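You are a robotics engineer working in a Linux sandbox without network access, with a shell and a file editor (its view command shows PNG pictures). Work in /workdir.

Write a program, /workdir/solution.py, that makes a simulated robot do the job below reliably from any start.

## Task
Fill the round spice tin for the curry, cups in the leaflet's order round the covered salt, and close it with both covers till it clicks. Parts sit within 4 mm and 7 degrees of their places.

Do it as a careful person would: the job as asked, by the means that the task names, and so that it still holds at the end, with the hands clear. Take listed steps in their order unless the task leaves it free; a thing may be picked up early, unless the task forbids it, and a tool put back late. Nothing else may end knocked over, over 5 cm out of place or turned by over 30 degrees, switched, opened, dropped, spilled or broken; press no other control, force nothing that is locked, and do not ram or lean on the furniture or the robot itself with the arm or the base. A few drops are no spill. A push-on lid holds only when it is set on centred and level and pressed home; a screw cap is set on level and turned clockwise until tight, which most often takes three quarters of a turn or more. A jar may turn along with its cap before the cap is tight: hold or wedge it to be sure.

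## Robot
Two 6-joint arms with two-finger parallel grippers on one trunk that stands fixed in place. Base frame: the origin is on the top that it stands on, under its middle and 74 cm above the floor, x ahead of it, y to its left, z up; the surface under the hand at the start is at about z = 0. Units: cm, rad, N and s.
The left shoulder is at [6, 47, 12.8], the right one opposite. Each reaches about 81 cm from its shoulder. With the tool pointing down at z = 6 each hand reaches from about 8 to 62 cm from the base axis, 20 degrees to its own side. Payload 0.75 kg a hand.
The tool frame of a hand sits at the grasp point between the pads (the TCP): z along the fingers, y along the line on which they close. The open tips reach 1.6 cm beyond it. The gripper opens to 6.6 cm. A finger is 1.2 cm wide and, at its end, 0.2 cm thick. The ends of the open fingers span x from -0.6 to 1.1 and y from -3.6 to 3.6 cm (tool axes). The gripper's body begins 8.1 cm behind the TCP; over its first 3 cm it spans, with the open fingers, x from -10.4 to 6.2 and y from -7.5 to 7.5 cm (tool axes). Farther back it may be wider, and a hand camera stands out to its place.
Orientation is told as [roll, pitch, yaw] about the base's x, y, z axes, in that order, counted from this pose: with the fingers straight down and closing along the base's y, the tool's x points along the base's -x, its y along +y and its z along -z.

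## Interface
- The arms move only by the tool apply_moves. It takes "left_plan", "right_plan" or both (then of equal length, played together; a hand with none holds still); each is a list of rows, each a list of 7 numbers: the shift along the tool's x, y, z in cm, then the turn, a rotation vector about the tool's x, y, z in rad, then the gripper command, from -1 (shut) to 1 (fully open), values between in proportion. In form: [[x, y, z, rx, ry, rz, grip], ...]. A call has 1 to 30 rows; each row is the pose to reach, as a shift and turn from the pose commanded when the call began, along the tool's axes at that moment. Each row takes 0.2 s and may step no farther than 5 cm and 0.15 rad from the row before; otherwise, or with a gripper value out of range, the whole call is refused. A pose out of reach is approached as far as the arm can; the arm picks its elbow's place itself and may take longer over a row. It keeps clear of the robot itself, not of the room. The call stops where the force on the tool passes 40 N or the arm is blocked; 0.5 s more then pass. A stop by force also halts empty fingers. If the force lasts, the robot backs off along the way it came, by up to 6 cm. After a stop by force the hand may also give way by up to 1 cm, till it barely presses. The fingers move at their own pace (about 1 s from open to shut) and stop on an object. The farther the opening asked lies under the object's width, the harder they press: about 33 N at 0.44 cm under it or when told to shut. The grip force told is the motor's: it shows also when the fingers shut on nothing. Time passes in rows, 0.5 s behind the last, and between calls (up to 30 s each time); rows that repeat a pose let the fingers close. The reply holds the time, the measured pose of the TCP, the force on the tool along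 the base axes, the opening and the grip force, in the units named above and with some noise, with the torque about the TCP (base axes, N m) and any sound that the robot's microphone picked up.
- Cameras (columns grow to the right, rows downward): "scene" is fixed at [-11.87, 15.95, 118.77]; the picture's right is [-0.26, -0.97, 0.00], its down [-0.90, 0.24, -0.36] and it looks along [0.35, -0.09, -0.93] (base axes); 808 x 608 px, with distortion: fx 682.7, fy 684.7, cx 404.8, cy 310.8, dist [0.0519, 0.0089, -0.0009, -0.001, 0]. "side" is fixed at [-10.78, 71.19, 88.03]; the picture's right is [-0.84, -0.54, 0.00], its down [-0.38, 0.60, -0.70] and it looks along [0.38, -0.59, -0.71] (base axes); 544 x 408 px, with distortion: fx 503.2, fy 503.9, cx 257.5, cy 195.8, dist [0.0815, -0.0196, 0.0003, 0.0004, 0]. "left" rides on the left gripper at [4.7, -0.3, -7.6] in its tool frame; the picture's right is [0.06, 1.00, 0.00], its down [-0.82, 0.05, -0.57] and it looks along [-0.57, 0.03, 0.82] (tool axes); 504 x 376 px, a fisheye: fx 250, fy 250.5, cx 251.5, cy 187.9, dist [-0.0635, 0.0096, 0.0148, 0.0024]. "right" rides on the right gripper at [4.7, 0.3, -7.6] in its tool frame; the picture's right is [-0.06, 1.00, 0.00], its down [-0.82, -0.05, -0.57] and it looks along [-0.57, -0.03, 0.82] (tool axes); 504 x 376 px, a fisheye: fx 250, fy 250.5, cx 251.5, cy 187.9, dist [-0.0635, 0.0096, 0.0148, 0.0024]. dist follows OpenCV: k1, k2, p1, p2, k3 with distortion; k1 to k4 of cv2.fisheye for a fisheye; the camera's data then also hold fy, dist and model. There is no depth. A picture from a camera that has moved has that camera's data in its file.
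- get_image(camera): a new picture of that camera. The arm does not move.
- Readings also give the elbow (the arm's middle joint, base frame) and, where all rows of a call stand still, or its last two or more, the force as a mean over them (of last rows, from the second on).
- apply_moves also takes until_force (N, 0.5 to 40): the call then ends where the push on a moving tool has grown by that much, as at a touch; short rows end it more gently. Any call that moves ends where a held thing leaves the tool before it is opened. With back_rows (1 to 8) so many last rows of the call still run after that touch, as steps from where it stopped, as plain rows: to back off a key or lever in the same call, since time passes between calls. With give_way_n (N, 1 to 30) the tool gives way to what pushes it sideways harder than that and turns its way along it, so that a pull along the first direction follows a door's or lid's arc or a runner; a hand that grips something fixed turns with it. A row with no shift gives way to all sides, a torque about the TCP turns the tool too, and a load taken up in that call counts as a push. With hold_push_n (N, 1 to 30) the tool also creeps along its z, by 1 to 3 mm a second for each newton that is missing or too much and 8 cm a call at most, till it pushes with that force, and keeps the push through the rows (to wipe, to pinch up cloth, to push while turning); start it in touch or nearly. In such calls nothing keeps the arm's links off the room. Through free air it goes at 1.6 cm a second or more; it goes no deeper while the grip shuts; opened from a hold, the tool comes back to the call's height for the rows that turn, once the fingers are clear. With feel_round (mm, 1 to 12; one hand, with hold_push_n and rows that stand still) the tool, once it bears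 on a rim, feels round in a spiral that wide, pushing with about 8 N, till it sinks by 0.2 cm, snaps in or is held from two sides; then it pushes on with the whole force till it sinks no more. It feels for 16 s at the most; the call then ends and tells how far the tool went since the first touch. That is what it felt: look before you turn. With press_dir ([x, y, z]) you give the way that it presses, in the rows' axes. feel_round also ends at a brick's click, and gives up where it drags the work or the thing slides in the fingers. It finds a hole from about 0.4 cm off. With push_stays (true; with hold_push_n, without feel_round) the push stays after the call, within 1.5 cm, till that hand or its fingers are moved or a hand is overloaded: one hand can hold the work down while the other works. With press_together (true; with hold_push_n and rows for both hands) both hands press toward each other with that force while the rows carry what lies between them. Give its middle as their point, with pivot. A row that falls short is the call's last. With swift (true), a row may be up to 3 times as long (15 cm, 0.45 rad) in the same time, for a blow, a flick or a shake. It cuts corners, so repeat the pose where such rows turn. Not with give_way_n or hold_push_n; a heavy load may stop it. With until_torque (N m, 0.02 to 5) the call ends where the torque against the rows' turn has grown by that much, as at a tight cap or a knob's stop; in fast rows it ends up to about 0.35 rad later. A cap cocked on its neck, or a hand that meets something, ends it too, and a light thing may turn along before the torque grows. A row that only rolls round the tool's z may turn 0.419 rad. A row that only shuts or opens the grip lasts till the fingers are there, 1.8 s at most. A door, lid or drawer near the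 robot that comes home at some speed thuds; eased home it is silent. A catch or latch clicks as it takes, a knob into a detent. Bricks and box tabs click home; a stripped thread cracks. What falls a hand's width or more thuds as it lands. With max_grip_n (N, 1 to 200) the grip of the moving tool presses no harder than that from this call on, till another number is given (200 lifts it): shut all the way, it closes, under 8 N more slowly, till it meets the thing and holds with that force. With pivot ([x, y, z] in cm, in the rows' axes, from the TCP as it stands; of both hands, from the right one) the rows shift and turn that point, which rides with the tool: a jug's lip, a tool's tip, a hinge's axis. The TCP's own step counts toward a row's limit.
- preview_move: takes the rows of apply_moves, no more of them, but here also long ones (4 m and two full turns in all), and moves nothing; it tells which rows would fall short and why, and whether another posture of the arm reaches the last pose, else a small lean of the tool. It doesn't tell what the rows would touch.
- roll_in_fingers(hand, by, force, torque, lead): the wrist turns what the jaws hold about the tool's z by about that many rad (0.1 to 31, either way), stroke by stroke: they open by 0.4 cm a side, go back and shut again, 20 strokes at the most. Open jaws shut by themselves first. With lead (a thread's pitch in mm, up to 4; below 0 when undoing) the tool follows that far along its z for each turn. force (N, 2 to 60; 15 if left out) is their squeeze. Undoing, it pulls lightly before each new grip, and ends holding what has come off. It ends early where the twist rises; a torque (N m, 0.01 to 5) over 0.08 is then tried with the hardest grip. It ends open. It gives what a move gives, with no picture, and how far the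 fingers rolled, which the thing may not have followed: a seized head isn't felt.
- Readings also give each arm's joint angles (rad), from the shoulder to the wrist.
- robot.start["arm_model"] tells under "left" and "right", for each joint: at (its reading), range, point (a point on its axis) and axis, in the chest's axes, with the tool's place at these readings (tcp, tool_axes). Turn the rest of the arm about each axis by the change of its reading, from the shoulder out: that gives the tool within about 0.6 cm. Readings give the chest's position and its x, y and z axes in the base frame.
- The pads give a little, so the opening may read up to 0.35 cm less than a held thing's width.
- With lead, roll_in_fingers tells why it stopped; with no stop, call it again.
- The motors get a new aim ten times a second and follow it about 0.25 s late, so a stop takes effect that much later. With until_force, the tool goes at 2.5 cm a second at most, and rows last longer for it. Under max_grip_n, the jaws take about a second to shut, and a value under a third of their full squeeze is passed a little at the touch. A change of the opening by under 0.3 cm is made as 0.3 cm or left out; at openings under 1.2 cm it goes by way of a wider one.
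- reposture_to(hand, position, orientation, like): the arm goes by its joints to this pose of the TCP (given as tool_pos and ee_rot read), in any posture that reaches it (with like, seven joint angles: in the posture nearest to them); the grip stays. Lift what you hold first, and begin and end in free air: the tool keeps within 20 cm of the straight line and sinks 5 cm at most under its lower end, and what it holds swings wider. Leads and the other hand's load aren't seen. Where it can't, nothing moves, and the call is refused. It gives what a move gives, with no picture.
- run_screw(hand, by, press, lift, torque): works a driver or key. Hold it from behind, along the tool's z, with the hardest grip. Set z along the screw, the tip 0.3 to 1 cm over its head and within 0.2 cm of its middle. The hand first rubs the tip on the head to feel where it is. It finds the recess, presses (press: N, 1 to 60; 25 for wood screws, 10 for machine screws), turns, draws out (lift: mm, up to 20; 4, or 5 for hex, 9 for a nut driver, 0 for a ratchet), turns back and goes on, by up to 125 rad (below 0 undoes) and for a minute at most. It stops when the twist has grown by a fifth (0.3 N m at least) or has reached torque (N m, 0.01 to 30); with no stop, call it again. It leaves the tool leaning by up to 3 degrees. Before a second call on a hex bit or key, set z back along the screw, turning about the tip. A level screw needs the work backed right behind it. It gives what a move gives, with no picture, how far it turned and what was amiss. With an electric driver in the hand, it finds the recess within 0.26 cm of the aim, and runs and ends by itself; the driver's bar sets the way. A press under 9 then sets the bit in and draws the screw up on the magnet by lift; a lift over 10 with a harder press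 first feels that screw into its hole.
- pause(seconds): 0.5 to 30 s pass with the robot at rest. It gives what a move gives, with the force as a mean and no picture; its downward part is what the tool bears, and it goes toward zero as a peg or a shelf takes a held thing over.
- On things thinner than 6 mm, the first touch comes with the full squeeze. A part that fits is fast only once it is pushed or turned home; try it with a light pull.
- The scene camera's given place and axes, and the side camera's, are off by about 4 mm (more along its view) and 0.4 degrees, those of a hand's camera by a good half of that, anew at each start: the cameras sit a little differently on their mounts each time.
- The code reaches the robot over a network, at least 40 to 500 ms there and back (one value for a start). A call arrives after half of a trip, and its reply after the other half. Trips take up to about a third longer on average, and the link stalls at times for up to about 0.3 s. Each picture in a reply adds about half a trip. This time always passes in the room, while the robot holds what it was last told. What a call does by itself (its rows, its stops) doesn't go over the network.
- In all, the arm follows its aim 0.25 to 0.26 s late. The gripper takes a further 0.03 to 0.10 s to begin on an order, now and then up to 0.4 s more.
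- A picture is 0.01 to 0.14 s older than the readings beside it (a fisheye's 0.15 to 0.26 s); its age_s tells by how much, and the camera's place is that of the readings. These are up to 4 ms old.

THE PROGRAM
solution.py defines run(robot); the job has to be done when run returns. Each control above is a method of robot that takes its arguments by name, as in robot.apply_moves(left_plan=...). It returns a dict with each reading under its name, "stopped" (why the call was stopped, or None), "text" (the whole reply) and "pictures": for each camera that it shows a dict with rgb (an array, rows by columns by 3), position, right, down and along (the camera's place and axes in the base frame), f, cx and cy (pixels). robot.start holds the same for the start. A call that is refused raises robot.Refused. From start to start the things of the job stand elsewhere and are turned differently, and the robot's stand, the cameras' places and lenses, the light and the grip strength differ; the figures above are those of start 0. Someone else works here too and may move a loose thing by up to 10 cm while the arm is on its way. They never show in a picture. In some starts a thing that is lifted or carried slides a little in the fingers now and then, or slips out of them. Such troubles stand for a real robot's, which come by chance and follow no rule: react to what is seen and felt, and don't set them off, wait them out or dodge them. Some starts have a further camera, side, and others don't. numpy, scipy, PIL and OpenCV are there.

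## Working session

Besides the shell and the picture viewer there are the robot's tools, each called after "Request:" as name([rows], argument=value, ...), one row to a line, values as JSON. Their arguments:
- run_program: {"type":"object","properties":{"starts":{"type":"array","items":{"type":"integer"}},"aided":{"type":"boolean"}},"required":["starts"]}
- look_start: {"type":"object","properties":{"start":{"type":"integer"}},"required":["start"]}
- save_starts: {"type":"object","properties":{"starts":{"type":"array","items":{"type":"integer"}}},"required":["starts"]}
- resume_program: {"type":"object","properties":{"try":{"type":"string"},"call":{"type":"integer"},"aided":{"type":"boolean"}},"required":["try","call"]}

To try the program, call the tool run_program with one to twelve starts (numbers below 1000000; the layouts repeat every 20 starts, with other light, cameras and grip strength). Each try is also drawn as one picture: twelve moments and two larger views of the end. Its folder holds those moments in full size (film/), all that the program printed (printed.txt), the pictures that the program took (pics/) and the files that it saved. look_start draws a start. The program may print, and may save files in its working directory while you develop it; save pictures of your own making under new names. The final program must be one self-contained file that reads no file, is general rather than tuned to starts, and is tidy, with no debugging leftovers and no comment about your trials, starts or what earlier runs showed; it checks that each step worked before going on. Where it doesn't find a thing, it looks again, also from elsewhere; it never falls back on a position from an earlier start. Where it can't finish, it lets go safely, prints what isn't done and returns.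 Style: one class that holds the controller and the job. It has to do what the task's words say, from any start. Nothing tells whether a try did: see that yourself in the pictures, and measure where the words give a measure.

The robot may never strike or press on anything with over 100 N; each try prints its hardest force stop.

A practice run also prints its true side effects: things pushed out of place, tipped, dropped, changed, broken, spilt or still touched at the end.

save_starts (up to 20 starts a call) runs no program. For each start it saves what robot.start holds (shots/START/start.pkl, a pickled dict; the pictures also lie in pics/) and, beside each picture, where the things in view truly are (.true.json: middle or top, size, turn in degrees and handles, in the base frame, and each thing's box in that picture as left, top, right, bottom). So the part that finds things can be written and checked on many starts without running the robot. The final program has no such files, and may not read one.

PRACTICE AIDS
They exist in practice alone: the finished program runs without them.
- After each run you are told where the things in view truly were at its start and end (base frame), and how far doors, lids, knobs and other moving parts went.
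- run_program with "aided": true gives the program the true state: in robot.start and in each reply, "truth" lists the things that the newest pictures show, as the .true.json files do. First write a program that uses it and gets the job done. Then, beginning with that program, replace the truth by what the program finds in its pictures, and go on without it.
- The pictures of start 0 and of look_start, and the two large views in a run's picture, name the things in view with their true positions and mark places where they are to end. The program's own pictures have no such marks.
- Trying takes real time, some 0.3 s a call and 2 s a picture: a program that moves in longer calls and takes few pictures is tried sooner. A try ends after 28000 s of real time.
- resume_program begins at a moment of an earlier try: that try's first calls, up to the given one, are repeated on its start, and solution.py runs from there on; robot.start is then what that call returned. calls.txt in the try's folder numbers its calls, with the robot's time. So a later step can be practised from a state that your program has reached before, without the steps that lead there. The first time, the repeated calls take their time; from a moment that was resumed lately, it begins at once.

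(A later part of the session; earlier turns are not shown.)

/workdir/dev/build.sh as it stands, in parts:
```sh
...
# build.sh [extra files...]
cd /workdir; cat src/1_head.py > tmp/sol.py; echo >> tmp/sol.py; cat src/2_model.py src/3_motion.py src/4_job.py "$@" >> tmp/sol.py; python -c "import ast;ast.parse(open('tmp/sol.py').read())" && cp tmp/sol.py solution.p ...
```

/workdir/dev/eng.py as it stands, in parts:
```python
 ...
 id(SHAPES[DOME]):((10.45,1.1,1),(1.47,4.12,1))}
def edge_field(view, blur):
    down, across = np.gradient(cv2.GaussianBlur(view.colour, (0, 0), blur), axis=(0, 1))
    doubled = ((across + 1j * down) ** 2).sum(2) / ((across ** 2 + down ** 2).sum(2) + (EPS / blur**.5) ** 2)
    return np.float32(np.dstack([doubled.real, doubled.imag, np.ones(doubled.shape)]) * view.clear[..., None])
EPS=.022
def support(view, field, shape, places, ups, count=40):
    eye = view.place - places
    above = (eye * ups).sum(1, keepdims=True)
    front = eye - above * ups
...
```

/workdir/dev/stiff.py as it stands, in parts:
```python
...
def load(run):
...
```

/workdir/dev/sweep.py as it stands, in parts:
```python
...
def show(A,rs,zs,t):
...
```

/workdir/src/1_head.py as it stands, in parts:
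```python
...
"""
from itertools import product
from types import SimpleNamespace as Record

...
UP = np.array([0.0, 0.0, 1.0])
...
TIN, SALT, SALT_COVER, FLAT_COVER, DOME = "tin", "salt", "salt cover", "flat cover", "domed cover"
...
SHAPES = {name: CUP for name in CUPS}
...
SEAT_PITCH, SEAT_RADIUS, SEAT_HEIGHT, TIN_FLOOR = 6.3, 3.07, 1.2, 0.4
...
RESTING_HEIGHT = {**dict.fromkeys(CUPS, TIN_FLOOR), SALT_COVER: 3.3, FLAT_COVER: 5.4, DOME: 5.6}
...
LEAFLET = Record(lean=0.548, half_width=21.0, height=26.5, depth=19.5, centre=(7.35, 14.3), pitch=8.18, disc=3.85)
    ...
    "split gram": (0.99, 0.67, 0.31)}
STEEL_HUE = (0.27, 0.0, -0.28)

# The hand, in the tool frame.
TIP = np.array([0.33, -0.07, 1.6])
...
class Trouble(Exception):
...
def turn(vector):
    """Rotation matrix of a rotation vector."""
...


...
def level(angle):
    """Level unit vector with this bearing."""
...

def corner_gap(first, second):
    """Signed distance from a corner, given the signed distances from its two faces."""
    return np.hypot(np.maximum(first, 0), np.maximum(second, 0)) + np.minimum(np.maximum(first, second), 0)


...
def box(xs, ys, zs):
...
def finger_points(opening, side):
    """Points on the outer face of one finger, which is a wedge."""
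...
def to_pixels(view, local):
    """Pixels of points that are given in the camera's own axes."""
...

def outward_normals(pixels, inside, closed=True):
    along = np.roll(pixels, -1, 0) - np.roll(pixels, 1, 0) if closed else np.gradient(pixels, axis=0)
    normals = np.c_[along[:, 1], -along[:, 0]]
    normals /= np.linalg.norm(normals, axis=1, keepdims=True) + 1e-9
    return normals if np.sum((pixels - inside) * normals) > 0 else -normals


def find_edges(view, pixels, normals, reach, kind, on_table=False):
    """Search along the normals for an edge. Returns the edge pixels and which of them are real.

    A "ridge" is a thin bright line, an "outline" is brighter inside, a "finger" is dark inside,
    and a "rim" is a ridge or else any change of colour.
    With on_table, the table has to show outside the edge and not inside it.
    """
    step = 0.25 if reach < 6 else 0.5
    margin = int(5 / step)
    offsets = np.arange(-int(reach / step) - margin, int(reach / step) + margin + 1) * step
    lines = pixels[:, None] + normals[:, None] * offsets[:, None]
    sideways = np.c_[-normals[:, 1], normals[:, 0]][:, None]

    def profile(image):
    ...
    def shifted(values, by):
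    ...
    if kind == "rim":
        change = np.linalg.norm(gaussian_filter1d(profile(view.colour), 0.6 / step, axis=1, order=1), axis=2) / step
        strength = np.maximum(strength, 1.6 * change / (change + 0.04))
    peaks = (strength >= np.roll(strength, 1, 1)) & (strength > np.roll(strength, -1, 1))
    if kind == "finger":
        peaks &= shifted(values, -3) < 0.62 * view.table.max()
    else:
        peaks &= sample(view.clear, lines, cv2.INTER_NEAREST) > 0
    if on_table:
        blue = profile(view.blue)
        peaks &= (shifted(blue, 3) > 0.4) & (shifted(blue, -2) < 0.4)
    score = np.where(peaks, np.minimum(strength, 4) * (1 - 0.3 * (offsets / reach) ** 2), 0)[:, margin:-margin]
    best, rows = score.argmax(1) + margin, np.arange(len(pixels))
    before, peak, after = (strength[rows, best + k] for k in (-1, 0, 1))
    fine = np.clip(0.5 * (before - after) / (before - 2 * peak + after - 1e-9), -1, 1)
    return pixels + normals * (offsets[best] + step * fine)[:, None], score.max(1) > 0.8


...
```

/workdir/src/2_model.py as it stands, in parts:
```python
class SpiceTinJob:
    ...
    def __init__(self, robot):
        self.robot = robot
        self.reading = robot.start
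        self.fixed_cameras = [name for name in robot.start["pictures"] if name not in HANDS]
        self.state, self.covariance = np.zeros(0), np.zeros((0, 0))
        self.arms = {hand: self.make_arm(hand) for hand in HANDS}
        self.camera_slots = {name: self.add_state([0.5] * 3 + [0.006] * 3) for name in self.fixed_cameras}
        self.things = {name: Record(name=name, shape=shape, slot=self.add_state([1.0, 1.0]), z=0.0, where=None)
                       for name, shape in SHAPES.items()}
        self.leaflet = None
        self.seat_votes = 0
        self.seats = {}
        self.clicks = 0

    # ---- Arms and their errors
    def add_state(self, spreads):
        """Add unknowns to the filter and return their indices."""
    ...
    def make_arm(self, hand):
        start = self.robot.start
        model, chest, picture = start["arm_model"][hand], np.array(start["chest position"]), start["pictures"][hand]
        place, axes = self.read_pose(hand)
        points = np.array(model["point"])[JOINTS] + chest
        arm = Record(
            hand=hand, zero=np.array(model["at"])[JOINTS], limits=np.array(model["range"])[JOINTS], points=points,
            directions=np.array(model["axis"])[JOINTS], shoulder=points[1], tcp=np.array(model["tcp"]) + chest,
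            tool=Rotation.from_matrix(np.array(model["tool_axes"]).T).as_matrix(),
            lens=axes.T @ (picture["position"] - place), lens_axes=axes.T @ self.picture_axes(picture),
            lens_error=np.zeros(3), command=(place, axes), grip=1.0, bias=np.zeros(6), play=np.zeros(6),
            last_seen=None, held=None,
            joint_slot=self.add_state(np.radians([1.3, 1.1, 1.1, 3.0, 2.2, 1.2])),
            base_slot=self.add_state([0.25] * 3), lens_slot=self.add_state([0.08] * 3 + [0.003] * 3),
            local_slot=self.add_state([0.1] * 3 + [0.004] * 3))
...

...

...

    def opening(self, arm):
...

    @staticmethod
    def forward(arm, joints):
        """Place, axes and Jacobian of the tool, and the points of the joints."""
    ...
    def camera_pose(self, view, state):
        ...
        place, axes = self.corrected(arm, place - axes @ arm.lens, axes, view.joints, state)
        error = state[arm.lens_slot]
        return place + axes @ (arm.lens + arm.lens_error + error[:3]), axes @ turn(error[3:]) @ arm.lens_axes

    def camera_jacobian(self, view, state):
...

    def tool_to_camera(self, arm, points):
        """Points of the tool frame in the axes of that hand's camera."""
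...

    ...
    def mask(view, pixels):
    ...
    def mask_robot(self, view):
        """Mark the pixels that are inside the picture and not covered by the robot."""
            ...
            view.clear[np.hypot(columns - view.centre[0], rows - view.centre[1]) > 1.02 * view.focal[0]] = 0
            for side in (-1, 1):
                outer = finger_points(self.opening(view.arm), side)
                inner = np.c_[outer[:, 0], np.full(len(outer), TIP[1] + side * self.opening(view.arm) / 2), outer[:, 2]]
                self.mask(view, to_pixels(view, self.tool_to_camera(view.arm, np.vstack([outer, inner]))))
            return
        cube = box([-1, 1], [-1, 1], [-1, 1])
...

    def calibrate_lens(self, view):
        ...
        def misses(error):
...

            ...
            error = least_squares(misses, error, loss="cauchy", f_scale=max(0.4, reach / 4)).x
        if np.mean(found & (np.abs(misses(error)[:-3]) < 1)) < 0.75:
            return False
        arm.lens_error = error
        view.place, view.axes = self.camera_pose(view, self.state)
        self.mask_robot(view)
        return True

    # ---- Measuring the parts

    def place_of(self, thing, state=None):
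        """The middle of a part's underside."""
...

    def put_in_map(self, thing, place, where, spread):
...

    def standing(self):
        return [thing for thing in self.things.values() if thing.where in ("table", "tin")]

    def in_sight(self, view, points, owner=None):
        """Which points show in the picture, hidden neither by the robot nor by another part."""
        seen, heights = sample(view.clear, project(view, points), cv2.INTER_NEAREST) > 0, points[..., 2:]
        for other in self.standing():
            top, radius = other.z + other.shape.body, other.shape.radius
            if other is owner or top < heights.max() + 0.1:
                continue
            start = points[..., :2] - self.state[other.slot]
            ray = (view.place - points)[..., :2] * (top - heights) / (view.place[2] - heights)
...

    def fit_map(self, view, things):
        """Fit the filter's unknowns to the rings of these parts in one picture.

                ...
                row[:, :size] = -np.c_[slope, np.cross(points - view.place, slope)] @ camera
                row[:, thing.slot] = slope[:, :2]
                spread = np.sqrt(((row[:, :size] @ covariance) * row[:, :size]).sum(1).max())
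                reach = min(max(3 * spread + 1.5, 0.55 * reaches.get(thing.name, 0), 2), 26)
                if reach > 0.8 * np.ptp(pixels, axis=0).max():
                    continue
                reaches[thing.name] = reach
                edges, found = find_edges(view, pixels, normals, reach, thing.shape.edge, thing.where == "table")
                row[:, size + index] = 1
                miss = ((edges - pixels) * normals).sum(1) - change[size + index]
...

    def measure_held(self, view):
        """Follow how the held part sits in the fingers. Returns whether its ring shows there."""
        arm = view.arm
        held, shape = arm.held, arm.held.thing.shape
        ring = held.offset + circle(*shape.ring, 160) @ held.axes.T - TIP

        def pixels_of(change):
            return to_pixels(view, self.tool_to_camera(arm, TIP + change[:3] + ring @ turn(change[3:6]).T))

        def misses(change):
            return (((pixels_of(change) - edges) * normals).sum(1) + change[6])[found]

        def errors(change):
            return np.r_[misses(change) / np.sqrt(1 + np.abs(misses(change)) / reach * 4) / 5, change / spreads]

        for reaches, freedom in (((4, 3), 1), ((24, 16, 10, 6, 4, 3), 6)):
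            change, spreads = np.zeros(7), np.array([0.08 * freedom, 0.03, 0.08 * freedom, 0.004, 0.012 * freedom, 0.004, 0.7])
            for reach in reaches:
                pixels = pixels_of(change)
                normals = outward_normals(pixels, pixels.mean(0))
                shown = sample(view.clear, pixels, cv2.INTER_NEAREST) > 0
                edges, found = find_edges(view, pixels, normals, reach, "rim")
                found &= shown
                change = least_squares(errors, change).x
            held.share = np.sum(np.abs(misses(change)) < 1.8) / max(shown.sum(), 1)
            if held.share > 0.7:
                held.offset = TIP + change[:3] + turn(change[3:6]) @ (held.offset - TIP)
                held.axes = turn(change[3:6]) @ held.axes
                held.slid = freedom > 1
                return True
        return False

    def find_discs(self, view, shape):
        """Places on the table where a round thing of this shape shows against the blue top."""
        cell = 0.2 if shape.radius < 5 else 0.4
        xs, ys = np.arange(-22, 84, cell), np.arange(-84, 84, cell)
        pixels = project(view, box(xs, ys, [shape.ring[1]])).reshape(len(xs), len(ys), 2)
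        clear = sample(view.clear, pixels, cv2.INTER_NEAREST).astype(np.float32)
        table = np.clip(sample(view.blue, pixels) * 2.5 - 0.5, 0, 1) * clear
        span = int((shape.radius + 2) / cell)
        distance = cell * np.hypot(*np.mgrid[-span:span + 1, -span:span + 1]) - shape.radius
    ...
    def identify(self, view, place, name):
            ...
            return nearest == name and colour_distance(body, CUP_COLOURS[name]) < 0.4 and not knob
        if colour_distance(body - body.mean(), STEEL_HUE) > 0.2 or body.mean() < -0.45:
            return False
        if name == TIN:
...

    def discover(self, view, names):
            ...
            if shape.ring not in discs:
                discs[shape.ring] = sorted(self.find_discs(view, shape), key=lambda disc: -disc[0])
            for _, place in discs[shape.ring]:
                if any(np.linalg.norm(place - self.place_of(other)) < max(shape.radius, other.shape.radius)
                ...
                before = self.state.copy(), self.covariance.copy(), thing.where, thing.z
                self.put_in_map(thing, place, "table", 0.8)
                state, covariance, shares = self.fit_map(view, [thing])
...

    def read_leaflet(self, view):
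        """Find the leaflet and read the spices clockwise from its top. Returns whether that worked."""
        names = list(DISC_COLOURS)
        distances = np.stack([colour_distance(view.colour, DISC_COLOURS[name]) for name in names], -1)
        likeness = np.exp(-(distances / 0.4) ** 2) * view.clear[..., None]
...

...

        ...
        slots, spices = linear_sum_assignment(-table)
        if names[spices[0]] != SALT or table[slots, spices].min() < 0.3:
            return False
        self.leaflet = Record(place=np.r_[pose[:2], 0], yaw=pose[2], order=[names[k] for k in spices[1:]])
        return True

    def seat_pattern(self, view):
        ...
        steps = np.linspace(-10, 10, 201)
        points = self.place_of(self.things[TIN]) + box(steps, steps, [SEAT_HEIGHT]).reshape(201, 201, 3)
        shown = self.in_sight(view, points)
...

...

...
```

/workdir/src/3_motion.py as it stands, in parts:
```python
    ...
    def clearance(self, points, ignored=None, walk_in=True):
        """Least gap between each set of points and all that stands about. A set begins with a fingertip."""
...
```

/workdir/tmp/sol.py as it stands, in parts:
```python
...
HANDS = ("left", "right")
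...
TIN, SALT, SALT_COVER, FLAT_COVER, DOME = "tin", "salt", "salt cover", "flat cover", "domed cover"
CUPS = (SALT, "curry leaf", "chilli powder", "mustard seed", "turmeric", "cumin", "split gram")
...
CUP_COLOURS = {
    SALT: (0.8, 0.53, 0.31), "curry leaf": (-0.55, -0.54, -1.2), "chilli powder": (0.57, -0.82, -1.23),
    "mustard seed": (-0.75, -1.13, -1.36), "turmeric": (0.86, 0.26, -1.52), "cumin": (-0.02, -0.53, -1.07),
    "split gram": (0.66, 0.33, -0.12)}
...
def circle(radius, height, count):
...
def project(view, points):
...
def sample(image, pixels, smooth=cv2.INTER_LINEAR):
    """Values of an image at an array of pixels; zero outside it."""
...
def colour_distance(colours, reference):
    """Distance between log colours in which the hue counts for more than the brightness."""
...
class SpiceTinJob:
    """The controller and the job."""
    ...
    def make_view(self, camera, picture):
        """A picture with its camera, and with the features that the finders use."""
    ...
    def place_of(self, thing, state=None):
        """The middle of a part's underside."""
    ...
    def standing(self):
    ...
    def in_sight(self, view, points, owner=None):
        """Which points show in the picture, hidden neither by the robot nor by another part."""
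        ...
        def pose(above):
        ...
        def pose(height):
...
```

```bash
cd /workdir
for s in 7 9 11 12 13; do echo -n "$s: "; grep RELEASED runs/013_start$s/log.txt | sed -E 's/.*RELEASED (...).* tin \[([^,]*), ([^,]*),.*/\1 \2,\3/' | tr '\n' '|'; echo; done; for s in 7 9 11 12 13; do grep -A1 -E "RELEASED" runs/013_start$s/log.txt | grep -c missed; done; grep -h missed runs/013_start{7,9,11,12,13}/log.txt | sed -E 's/.*look (\w+) [0-9]+ missed (\{[^}]*\}).*/\1 \2/' | sed -E 's/left|right/hand/' | sort | uniq -c | sort -rn | head -20; grep -h MOVED runs/013*/log.txt | cut -c1-120
```

```text
7: sal 38.6,-0.9|cur 38.6,-0.9|chi 38.6,-0.9|mus 38.6,-0.9|tur 38.6,-0.9|cum 38.6,-0.9|spl 38.6,-0.9|spl 38.6,-0.9|sal 38.6,-0.9|fla 38.6,-0.9|dom 38.4,-1.1|
9: sal 18.6,-10.7|cur 18.6,-10.7|chi 18.6,-10.7|mus 18.7,-10.6|tur 18.6,-10.6|cum 18.6,-10.6|spl 18.7,-10.5|sal 18.7,-10.6|fla 18.7,-10.6|dom 18.7,-10.5|
11: sal 47.3,-0.8|cur 47.3,-0.8|chi 47.3,-0.8|mus 47.3,-0.8|tur 47.1,-0.8|cum 46.9,-0.7|spl 46.9,-0.7|sal 46.9,-0.7|fla 46.9,-0.7|dom 46.8,-0.9|
12: sal 42.8,14.2|cur 42.8,14.3|chi 42.9,14.2|mus 42.9,14.2|mus 42.9,13.9|tur 42.9,13.9|cum 43.0,13.9|spl 43.0,13.9|sal 43.0,13.9|fla 43.0,13.9|dom 43.0,13.9|dom 43.0,13.9|dom 42.9,14.0|
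13: sal 42.2,-0.7|cur 42.2,-0.7|chi 42.3,-0.8|mus 42.3,-0.8|tur 42.3,-0.8|cum 42.3,-0.8|spl 42.3,-0.9|sal 42.3,-0.9|fla 42.3,-0.9|dom 42.2,-1.0|
0
0
3
0
0
     25 hand {'tin'}
     12 hand {'domed cover'}
      2 hand {'domed cover', 'tin'}
      1 hand {'salt'}
      1 hand {'mustard seed'}
      1 hand {'curry leaf'}
      1 hand {'chilli powder'}
 115  183.4 MOVED mustard seed [13.8, 0.2, 1.7] [8.8, 8.4, 1.7] 0 -136.0 -135.0
```

```bash
cd /workdir; for s in 7 9 11 12 13; do awk '/ PICK /{p="pick "$4} / PUT /{p="put "$4} /fingers 0 ->/{p=p" held"} /RELEASED/{p="released"} /missed/{match($0,/missed \{[^}]*\}/); printf "%s:%s:%s | ", $1, p, substr($0,RSTART+8,RLENGTH-8)}' runs/013_start$s/log.txt; echo; done | tr -d "'}" | cut -c1-700
```

```text
14:pick salt:tin | 36:pick curry:tin | 43:pick curry held:tin | 50:put curry:chilli powder | 170:pick split:tin | 
42:pick curry:tin | 44:pick curry:tin | 138:put turmeric:tin | 141:put turmeric:salt | 
10:pick salt:tin | 12:pick salt:tin | 14:pick salt:tin | 17:pick salt held:tin | 24:put salt:tin | 26:put salt:tin | 38:pick curry:domed cover | 50:put curry:tin | 58:released:domed cover, tin | 61:pick chilli:domed cover | 71:pick chilli held:domed cover | 73:put chilli:tin | 76:put chilli:domed cover | 78:put chilli:domed cover | 86:released:domed cover, tin | 169:released:curry leaf | 186:put split:tin | 188:put split:tin | 212:put salt:tin | 
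27:put salt:tin | 115:pick mustard:mustard seed | 
37:pick curry:tin | 39:pick curry:tin | 45:pick curry held:tin | 52:put curry:tin | 76:put chilli:domed cover | 78:put chilli:domed cover | 80:put chilli:domed cover | 131:put turmeric:tin | 133:put turmeric:tin | 154:put cumin:domed cover | 156:put cumin:domed cover | 158:put cumin:domed cover | 161:put cumin:domed cover | 
```

```bash
cd /workdir; OWN=1 S=1 C=4 python dev/replay.py runs/013_start11 12 24 50 58 186 212 76 169 >/dev/null; cp tmp/a.png tmp/a1.png; OWN=1 S=1 C=4 python dev/replay.py runs/013_start13 37 52 131 156 > /dev/null; python - <<'E'
import cv2,numpy as np
a=cv2.imread('/workdir/tmp/a1.png');b=cv2.imread('/workdir/tmp/a.png');print(a.shape,b.shape)
c=np.vstack([a,b]);cv2.imwrite('/workdir/tmp/b.png',cv2.resize(c,None,fx=.8,fy=.8,interpolation=cv2.INTER_AREA))
E
```

```text
(752, 2016, 3) (376, 2016, 3)
```

View /workdir/tmp/b.png

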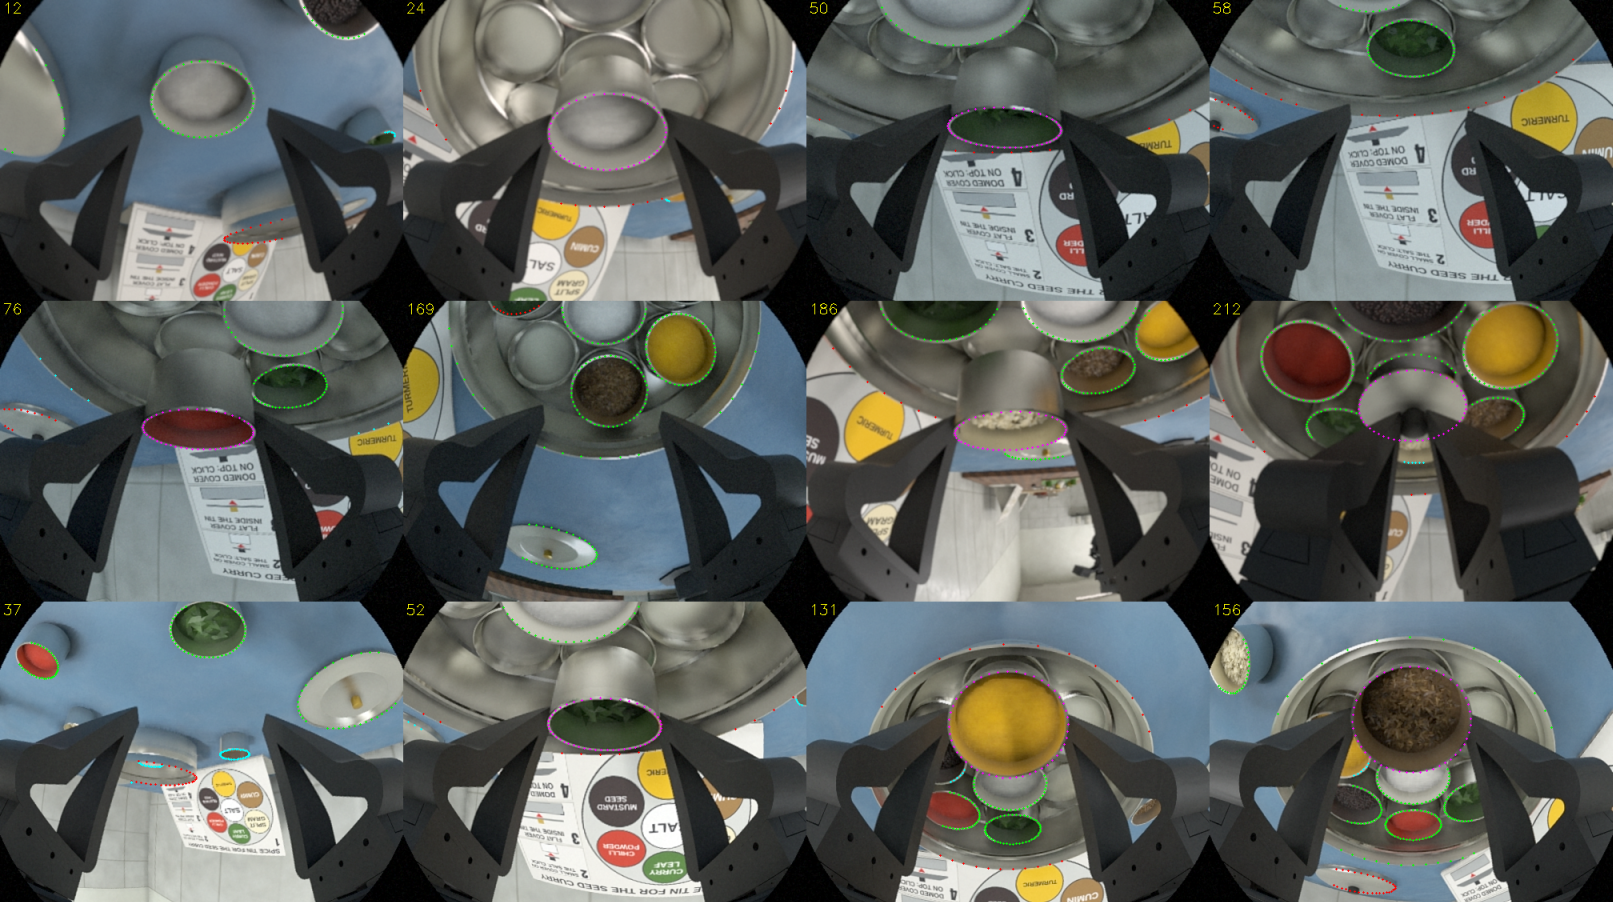

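```bash
cd /workdir; mkdir -p old; cp -r src old/src_013; cat > dev/t_knob.py <<'E'
import sys,pickle
exec(open('/workdir/tmp/sol.py').read()); np.set_printoptions(precision=2,suppress=True,linewidth=200)
C={}
for run in sys.argv[1:]:
    start,calls=pickle.load(open(run+'/rec.pkl','rb')); snaps=pickle.load(open(run+'/snaps.pkl','rb'))
    for n in list(snaps)[3::3]:
        job=SpiceTinJob.__new__(SpiceTinJob); job.__dict__.update(snaps[n]); cam=calls[n-1][1]['camera']
        if cam not in HANDS or job.arms[cam].held: continue
        job.reading=next(c[2] for c in calls[n-1::-1] if 'left_opening' in c[2]); p=dict(calls[n-1][2]['pictures'][cam]); p['rgb']=cv2.imdecode(p['rgb'],-1); v=job.make_view(cam,p)
        for t in job.standing():
            if t.name==TIN: continue
            P={SALT_COVER:[(1.9,.6),(.3,1.85)],FLAT_COVER:[(4,.3),(8,.3),(.3,1.65)],DOME:[(5,2),(8,1.5),(.7,4.2)]}.get(t.name,[(.8,3.4),(1.9,3.4)])
            c=job.place_of(t); d=v.place-c
            if np.linalg.norm(d)>32 or d[2]<.7*np.hypot(*d[:2]): continue
            for r,h in P:
                pts=c+circle(r,h,12); ok=job.in_sight(v,pts,t)
                if ok.sum()>8: C.setdefault((t.name,r),[]).append(sample(v.colour,project(v,pts))[ok])
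for k,a in sorted(C.items()):
    A=np.vstack(a); m=np.median(A,0); print(k,len(a),m,'dist p50,p85',np.percentile(colour_distance(A,m),[50,85]),'to ref',np.percentile(colour_distance(A,CUP_COLOURS[k[0]]),[50,85]) if k[0] in CUPS else '')
E
python dev/t_knob.py runs/011_start{0,3,4,5,6} runs/013_start{7,9,11,12,13}
```

```text
('chilli powder', 0.8) 34 [ 0.38 -0.97 -1.38] dist p50,p85 [0.08 0.14] to ref [0.09 0.18]
('chilli powder', 1.9) 30 [ 0.23 -1.02 -1.41] dist p50,p85 [0.16 0.29] to ref [0.19 0.37]
('cumin', 0.8) 27 [-0.18 -0.69 -1.25] dist p50,p85 [0.08 0.13] to ref [0.1  0.15]
('cumin', 1.9) 25 [-0.29 -0.79 -1.34] dist p50,p85 [0.09 0.16] to ref [0.12 0.22]
('curry leaf', 0.8) 32 [-0.64 -0.62 -1.31] dist p50,p85 [0.12 0.19] to ref [0.13 0.19]
('curry leaf', 1.9) 30 [-0.69 -0.68 -1.34] dist p50,p85 [0.12 0.2 ] to ref [0.12 0.21]
('domed cover', 0.7) 16 [-0.63 -0.88 -1.11] dist p50,p85 [0.04 0.08] to ref 
('domed cover', 5) 15 [0.65 0.38 0.08] dist p50,p85 [0.03 0.08] to ref 
('domed cover', 8) 1 [0.78 0.49 0.19] dist p50,p85 [0.03 0.07] to ref 
('flat cover', 0.3) 19 [ 0.45 -0.03 -1.07] dist p50,p85 [0.05 0.08] to ref 
('flat cover', 4) 13 [ 0.53  0.27 -0.01] dist p50,p85 [0.04 0.09] to ref 
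('flat cover', 8) 1 [0.54 0.28 0.01] dist p50,p85 [0.01 0.03] to ref 
('mustard seed', 0.8) 28 [-0.84 -1.23 -1.45] dist p50,p85 [0.07 0.16] to ref [0.07 0.18]
('mustard seed', 1.9) 25 [-0.94 -1.3  -1.53] dist p50,p85 [0.11 0.23] to ref [0.11 0.27]
('salt', 0.8) 20 [0.61 0.35 0.12] dist p50,p85 [0.05 0.09] to ref [0.07 0.14]
('salt', 1.9) 19 [ 0.43  0.17 -0.08] dist p50,p85 [0.07 0.13] to ref [0.14 0.23]
('salt cover', 0.3) 24 [-0.58 -0.83 -1.06] dist p50,p85 [0.04 0.08] to ref 
('salt cover', 1.9) 22 [ 0.52  0.27 -0.03] dist p50,p85 [0.03 0.07] to ref 
('split gram', 0.8) 35 [ 0.55  0.22 -0.24] dist p50,p85 [0.06 0.12] to ref [0.07 0.14]
('split gram', 1.9) 33 [ 0.33 -0.02 -0.49] dist p50,p85 [0.07 0.15] to ref [0.13 0.23]
('turmeric', 0.8) 33 [ 0.79  0.2  -1.61] dist p50,p85 [0.1  0.19] to ref [0.09 0.2 ]
('turmeric', 1.9) 33 [ 0.57 -0.03 -1.72] dist p50,p85 [0.11 0.22] to ref [0.16 0.31]
```

```bash
cd /workdir; python - <<'E'
def sub(f,a,b):
    s=open(f).read(); assert s.count(a)==1,(f,a,s.count(a)); open(f,'w').write(s.replace(a,b))
H='src/1_head.py'
sub(H,'from itertools import product\n','from collections import Counter\nfrom itertools import product\n')
sub(H,'''STEEL_HUE = (0.27, 0.0, -0.28)
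''','''STEEL, BRASS, BLACK = np.array([0.55, 0.28, 0.0]), (0.45, -0.03, -1.07), (-0.6, -0.85, -1.08)

# How a part looks from any side: circular edges as (radius, height, 1 on top or -1 underneath),
# and circles of even colour on its top as (radius, height, colour).
EDGES = {
    **dict.fromkeys(CUPS, ((2.635, 3.4, 1), (2.775, 3.37, 1), (2.78, 0.2, -1))),
    SALT_COVER: ((2.8, 0.55, 1), (0.64, 1.8, 1)),
    FLAT_COVER: ((9.75, 0.35, 1), (9.55, 0.45, 1), (0.66, 1.72, 1)),
    DOME: ((10.45, 1.1, 1), (1.47, 4.12, 1))}
PATCHES = {
    **{name: ((0.9, 3.3, colour), (1.8, 3.3, np.subtract(colour, 0.2))) for name, colour in CUP_COLOURS.items()},
    SALT_COVER: ((1.9, 0.6, STEEL), (0.3, 1.85, BLACK)),
    FLAT_COVER: ((6.5, 0.3, STEEL), (0.3, 1.65, BRASS)),
    DOME: ((6.5, 1.8, STEEL), (0.7, 4.2, BLACK))}
''')
sub(H,'''def outward_normals(''','''def edge_field(view, blur):
    """Directions of the edges as doubled angles, so that all clear edges count alike, and where they show."""
    down, across = np.gradient(cv2.GaussianBlur(view.colour, (0, 0), blur), axis=(0, 1))
    doubled = ((across + 1j * down) ** 2).sum(2) / ((across ** 2 + down ** 2).sum(2) + (0.04 / blur ** 0.5) ** 2 / 0.4 ** 0)
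    return np.float32(np.dstack([doubled.real, doubled.imag, np.ones(doubled.shape)]) * view.clear[..., None])


def outward_normals(''')
E
sed -n '/^def sample/,/^def outward/p' src/1_head.py | head -5
```

```text
def sample(image, pixels, smooth=cv2.INTER_LINEAR):
    """Values of an image at an array of pixels; zero outside it."""
    grid = pixels.reshape(-1, pixels.shape[-2], 2).astype(np.float32)
    return cv2.remap(image, grid, None, smooth).reshape(pixels.shape[:-1] + image.shape[2:])
```

```bash
cd /workdir; python - <<'E'
def sub(f,a,b):
    s=open(f).read(); assert s.count(a)==1,(f,a,s.count(a)); open(f,'w').write(s.replace(a,b))
def between(f,a,b,new):
    s=open(f).read(); i=s.index(a); j=s.index(b,i) if b else len(s); open(f,'w').write(s[:i]+new+s[j:])
H='src/1_head.py'; M='src/2_model.py'
sub(H,'(0.04 / blur ** 0.5) ** 2 / 0.4 ** 0)','0.0016 / blur)')
sub(H,'''def outward_normals(''','''def part_frames(view, places, ups):
    """Axes for many poses of a round part, with x towards the camera, and the camera's x and z in them."""
    eye = view.place - places
    above = (eye * ups).sum(1, keepdims=True)
    away = np.linalg.norm(eye - above * ups, axis=1, keepdims=True) + 1e-6
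    front = (eye - above * ups) / away
    return np.stack([front, np.cross(ups, front), ups], 1), away, above


def edge_support(view, field, name, places, ups, count):
    """For many poses of a part: how much of its edges a picture bears out, and how much of them it could."""
    frames, away, above = part_frames(view, places, ups)
    total = 0
    for radius, height, face in EDGES[name]:
        ring = circle(radius, height, count)
        pixels = project(view, places[:, None] + ring @ frames)
        along = (np.roll(pixels, 1, 1) - np.roll(pixels, -1, 1)) @ [1, 1j]
        along = along ** 2 / (np.abs(along) ** 2 + 1e-9)
        shown = (face * (above - height) > 0) | (ring[:, 0] * away > radius ** 2)
        edges = sample(field, pixels) * shown[..., None] * min(1, radius / 2) / count
        total += np.array([-(edges[..., 0] * along.real + edges[..., 1] * along.imag).sum(1), edges[..., 2].sum(1)])
    return total


def colour_support(view, name, places, ups):
    """The same for the colours of its top. Where the underside faces the camera, they count against a pose."""
    frames, away, above = part_frames(view, places, ups)
    total = 0
    for radius, height, colour in PATCHES[name]:
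        facing = np.clip(2.5 * (above - height) / np.hypot(away, above - height), -1, 1)[:, 0]
        pixels = project(view, places[:, None] + circle(radius, height, 6) @ frames)
        shown = sample(view.clear, pixels, cv2.INTER_NEAREST)
        alike = np.exp(-(colour_distance(sample(view.colour, pixels), colour) / 0.28) ** 2)
        total += np.array([((2 * alike - 1) * shown).mean(1), shown.mean(1)]) * np.maximum(facing, 0)
    return total


def climb(score, starts, spreads, rounds):
    """Improve the best of these guesses by ever smaller random steps. Returns those that remain, the best first."""
    random, scores = np.random.default_rng(0), score(starts)
    for step in range(rounds):
        parents = starts[np.argsort(-scores)[:max(256 >> step, 8)]]
        steps = random.normal(size=(len(parents), 2048 // len(parents), len(spreads))) * spreads * 0.65 ** step
        steps[:, 0] = 0
        trials = parents[:, None] + steps
        scores = score(trials.reshape(-1, len(spreads))).reshape(len(parents), -1)
        starts, scores = trials[np.arange(len(parents)), scores.argmax(1)], scores.max(1)
    return starts[np.argsort(-scores)]


def outward_normals(''')
sub(H,'''    With on_table, the table has to show outside the edge and not inside it.''','''    Where on_table holds, the table has to show outside the edge and not inside it.''')
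sub(H,'''    if on_table:
        blue = profile(view.blue)
        peaks &= (shifted(blue, 3) > 0.4) & (shifted(blue, -2) < 0.4)
''','''    if np.any(on_table):
        blue = profile(view.blue)
        peaks &= (shifted(blue, 3) > 0.4) & (shifted(blue, -2) < 0.4) | ~on_table[:, None]
''')
sub(H,'''def corner_gap(''','''def unit(vectors):
    return vectors / np.linalg.norm(vectors, axis=-1, keepdims=True)


def corner_gap(''')

sub(M,'''        self.things = {name: Record(name=name, shape=shape, slot=self.add_state([1.0, 1.0]), z=0.0, where=None)
                       for name, shape in SHAPES.items()}
        self.leaflet = None
        self.seat_votes = 0
        self.seats = {}
        self.clicks = 0
''','''        self.things = {name: Record(name=name, shape=shape, slot=self.add_state([1.0, 1.0]), z=0.0, where=None,
                                    lost_at=None, failed=[]) for name, shape in SHAPES.items()}
        self.tin, self.turn_slot = self.things[TIN], self.add_state([0.1])[0]
        self.leaflet, self.surveyed = None, False
        self.seat_votes, self.seats_read = 0, False
        self.clicks, self.upset = 0, False
''')
sub(M,'last_seen=None, held=None,','last_seen=None, held=None, calibrated=False,')
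sub(M,'''        if np.mean(found & (np.abs(misses(error)[:-3]) < 1)) < 0.75:
            return False
        arm.lens_error = error
        view.place, view.axes = self.camera_pose(view, self.state)
        self.mask_robot(view)
        return True
''','''        if np.mean(found & (np.abs(misses(error)[:-3]) < 1)) > 0.75:
            arm.lens_error, arm.calibrated = error, True
            view.place, view.axes = self.camera_pose(view, self.state)
            self.mask_robot(view)
''')
between(M,'    def place_of(','    def standing(','''    def seat_of(self, thing, state):
        """Where a part belongs, seen from the tin's middle."""
        if thing.name not in CUPS[1:]:
            return np.zeros(3)
        return SEAT_PITCH * level(state[self.turn_slot] - self.leaflet.order.index(thing.name) * np.pi / 3)

    def place_of(self, thing, state=None):
        """The middle of a part's underside. In the tin, the filter holds only how far it is off its seat."""
        state = self.state if state is None else state
        place = np.r_[state[thing.slot], thing.z]
        return place + self.place_of(self.tin, state) + self.seat_of(thing, state) if thing.where == "tin" else place

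    def reset(self, slot, values, spread):
        self.state[slot] = values
        self.covariance[slot] = 0
        self.covariance[:, slot] = 0
        self.covariance[slot, slot] = spread ** 2

    def put_on_table(self, thing, place, spread):
        self.reset(thing.slot, place[:2], spread)
        thing.where, thing.z = "table", 0.0

    def put_in_tin(self, thing):
        """Map a part in its seat, and allow for the tin having been nudged."""
        self.reset(thing.slot, 0, 0.12)
        thing.where, thing.z = "tin", RESTING_HEIGHT[thing.name]
        self.covariance[self.tin.slot, self.tin.slot] += 0.12 ** 2
        self.covariance[self.turn_slot, self.turn_slot] += 0.012 ** 2

    def lose(self, thing, near=None):
        thing.lost_at = self.place_of(thing) if near is None else near
        thing.where = None

''')
sub(M,'''        seen, heights = sample(view.clear, project(view, points), cv2.INTER_NEAREST) > 0, points[..., 2:]
''','''        seen, heights = sample(view.clear, project(view, points), cv2.INTER_NEAREST) > 0, points[..., 2:]
        seen &= unit(view.place - points)[..., 2] > 0.25
''')
sub(M,'start = points[..., :2] - self.state[other.slot]','start = (points - self.place_of(other))[..., :2]')
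sub(M,'''    def fit_map(self''','''    def against_table(self, view, points):
        """Which points have the table for their background, and not the leaflet."""
        if not self.leaflet:
            return np.ones(len(points), bool)
        ground = view.place + (points - view.place) * view.place[2] / (view.place[2] - points[:, 2:])
        local = (ground - self.leaflet.place) @ turn(self.leaflet.yaw * UP)
        return (local[:, 0] < -1) | (np.abs(local[:, 1]) > LEAFLET.half_width + 5)

    def fit_map(self''')
sub(M,'''                row[:, thing.slot] = slope[:, :2]
''','''                row[:, thing.slot] = slope[:, :2]
                if thing.where == "tin":
                    row[:, self.tin.slot] = slope[:, :2]
                    row[:, self.turn_slot] = slope @ np.cross(UP, self.seat_of(thing, state))
''')
sub(M,'''                edges, found = find_edges(view, pixels, normals, reach, thing.shape.edge, thing.where == "table")
''','''                on_table = self.against_table(view, points) & (thing.where == "table")
                edges, found = find_edges(view, pixels, normals, reach, thing.shape.edge, on_table)
''')
between(M,'    def measure_held(','    @staticmethod\n    def colours_on','''    def measure_held(self, view):
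        """See whether the held part has slid or turned between the pads since it was gripped."""
        held, field = view.arm.held, edge_field(view, 0.4)
        camera = Record(**vars(view))
        camera.place, camera.axes = self.lens_pose(view.arm, self.state)
        offset, up = held.gripped

        def poses(changes):
            turns = Rotation.from_rotvec(changes[:, 3:] * [0, 1, 0])
            return TIP + changes[:, :3] + turns.apply(offset - TIP), turns.apply(up)

        def score(changes):
            agreed, shown = edge_support(camera, field, held.thing.name, *poses(changes), 32)
            return agreed / (shown + 0.2) - 0.08 * np.log1p(((changes / [0.1, 0.04, 0.15, 0.025]) ** 2).sum(1))

        spreads = np.array([0.25, 0.04, 0.4, 0.1])
        starts = np.random.default_rng(0).normal(size=(2000, 4)) * spreads * np.linspace(0, 1.5, 2000)[:, None]
        (held.offset,), (held.up,) = poses(climb(score, starts, spreads / 3, 6)[:1])

    def find_pose(self, thing, spot, views):
        """Search near a spot for a part that may lie any way. Returns the best score, the place and the axis."""
        shape, random, count = thing.shape, np.random.default_rng(0), 12000

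        def poses(guesses):
            ups = unit(guesses[:, 3:])
            return guesses[:, :3] - ups * shape.body / 2, ups

        def sag(ups):
            return shape.radius * np.hypot(ups[:, 0], ups[:, 1]) + shape.body / 2 * np.abs(ups[:, 2])

        def scorer(blur, points):
            fields = [edge_field(view, blur) for view in views]

            def score(guesses):
                places, ups = poses(guesses)
                agreed, shown = sum(edge_support(view, field, thing.name, places, ups, points)
                                    for view, field in zip(views, fields))
                alike, faced = sum(colour_support(view, thing.name, places, ups) for view in views)
                sunk = np.maximum(sag(ups) - guesses[:, 2], shape.body / 2 - self.clearance(guesses[:, None, :3]))
                return agreed / (shown + 0.5) + 0.5 * alike / (faced + 1) - np.maximum(sunk - 0.4, 0)
            return score

        tilts = random.choice([0, 0, np.pi / 2, np.pi / 2, np.pi], count) if shape.radius < 5 else np.zeros(count)
        tilts += random.normal(size=count) * random.choice([0.1, 0.4], count)
        azimuths = random.uniform(0, 2 * np.pi, count)
        ups = np.c_[np.sin(tilts) * np.cos(azimuths), np.sin(tilts) * np.sin(azimuths), np.cos(tilts)]
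        heights = sag(ups) + random.uniform(0, 7, count) * random.integers(2, size=count)
        guesses = np.c_[spot[:2] + random.normal(size=(count, 2)) * random.choice([1.5, 4], (count, 1)), heights, ups]
        spreads = np.r_[[0.7] * 3, [0.7 / shape.radius] * 3]
        guesses = climb(scorer(3, 16), guesses, spreads, 5)
        score = scorer(0.7, 32)
        best = climb(score, guesses, spreads / 3, 6)[:1]
        (place,), (up,) = poses(best)
        return score(best)[0], place, up

    def find_discs(self, view, height, inner, outer):
        """Places, the likeliest first, where the blue top shows round the outer radius and not within the inner."""
        cell = 0.2 if outer < 5 else 0.4
        xs, ys = np.arange(-22, 84, cell), np.arange(-84, 84, cell)
        pixels = project(view, box(xs, ys, [height])).reshape(len(xs), len(ys), 2)
        clear = sample(view.clear, pixels, cv2.INTER_NEAREST).astype(np.float32)
        table = np.clip(sample(view.blue, pixels) * 2.5 - 0.5, 0, 1) * clear
        span, gap = int((outer + 2) / cell), 1.25 * cell
        radii = cell * np.hypot(*np.mgrid[-span:span + 1, -span:span + 1])

        def table_share(low, high):
            kernel = ((radii > low) & (radii < high)).astype(np.float32)
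            kernel /= kernel.sum()
            shown = cv2.filter2D(clear, -1, kernel)
            return cv2.filter2D(table, -1, kernel) / np.maximum(shown, 0.01), shown

        outside, shown = table_share(outer + gap, outer + 3 * gap)
        edge, (inside, shown_inside) = table_share(inner - 3 * gap, inner - gap / 2)[0], table_share(0, inner - gap)
        score = (outside - edge - inside) * (np.minimum(shown, shown_inside) > 0.6)
        least = 0.6 if inner == outer else 0.35
        peaks = np.argwhere((score > least) & (score == cv2.dilate(score, np.ones((span, span), np.uint8))))
        return [np.array([xs[i], ys[j], 0.0]) for i, j in sorted(peaks, key=lambda peak: -score[tuple(peak)])]

''')
sub(M,'''        error = state[arm.lens_slot]
        return place + axes @ (arm.lens + arm.lens_error + error[:3]), axes @ turn(error[3:]) @ arm.lens_axes
''','''        lens, lens_axes = self.lens_pose(arm, state)
        return place + axes @ lens, axes @ lens_axes

    @staticmethod
    def lens_pose(arm, state):
        """The pose of a hand's camera in the tool frame."""
        error = state[arm.lens_slot]
        return arm.lens + arm.lens_error + error[:3], turn(error[3:]) @ arm.lens_axes
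''')
between(M,'    def tool_to_camera(','    @staticmethod\n    def mask(','')
sub(M,'''            for side in (-1, 1):
                outer = finger_points(self.opening(view.arm), side)
                inner = np.c_[outer[:, 0], np.full(len(outer), TIP[1] + side * self.opening(view.arm) / 2), outer[:, 2]]
                self.mask(view, to_pixels(view, self.tool_to_camera(view.arm, np.vstack([outer, inner]))))
''','''            opening, (lens, lens_axes) = self.opening(view.arm), self.lens_pose(view.arm, self.state)
            for side in (-1, 1):
                outer = finger_points(opening, side)
                inner = outer * [1, 0, 1] + [0, TIP[1] + side * opening / 2, 0]
                self.mask(view, to_pixels(view, (np.vstack([outer, inner]) - lens) @ lens_axes))
''')
sub(M,'''        if colour_distance(body - body.mean(), STEEL_HUE) > 0.2 or body.mean() < -0.45:
''','''        if name == TIN and any(thing.where == "tin" for thing in self.things.values()):
            return True
        if colour_distance(body - body.mean(), STEEL - STEEL.mean()) > 0.2 or body.mean() < -0.45:
''')
sub(M,'''discs[shape.ring] = sorted(self.find_discs(view, shape), key=lambda disc: -disc[0])
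            for _, place in discs[shape.ring]:''','''discs[shape.ring] = self.find_discs(view, shape.ring[1], shape.radius, shape.radius)
            for place in discs[shape.ring]:''')
sub(M,'self.put_in_map(thing, place, "table", 0.8)','self.put_on_table(thing, place, 0.8)')
sub(M,'self.place_of(self.things[TIN]) + box(steps','self.place_of(self.tin) + box(steps')
sub(M,"Returns whether that worked.\"\"\"\n        names = list(DISC","\"\"\"\n        names = list(DISC")
sub(M,'clockwise from its top. """','clockwise from its top."""')
sub(M,'''        if names[spices[0]] != SALT or table[slots, spices].min() < 0.3:
            return False
        self.leaflet = Record(place=np.r_[pose[:2], 0], yaw=pose[2], order=[names[k] for k in spices[1:]])
        return True
''','''        if names[spices[0]] == SALT and table[slots, spices].min() > 0.3:
            self.leaflet = Record(place=np.r_[pose[:2], 0], yaw=pose[2], order=[names[k] for k in spices[1:]])
''')
sub(H,'"""The same for the colours of its top. Where the underside faces the camera, they count against a pose."""','"""The same for the colours of its top, where that faces the camera."""')
sub(H,'''facing = np.clip(2.5 * (above - height) / np.hypot(away, above - height), -1, 1)[:, 0]''','''facing = np.clip(2.5 * (above - height) / np.hypot(away, above - height), 0, 1)[:, 0]''')
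sub(H,'* np.maximum(facing, 0)','* facing')
E
grep -n "held\.\|put_in_map\|self.seats\b" src/3_motion.py
```

```text
37:        held, shape = arm.held, arm.held.thing.shape
38:        return np.vstack([hand_points(shape.width), held.offset + circle(shape.radius, 0, 36) @ held.axes.T])
```

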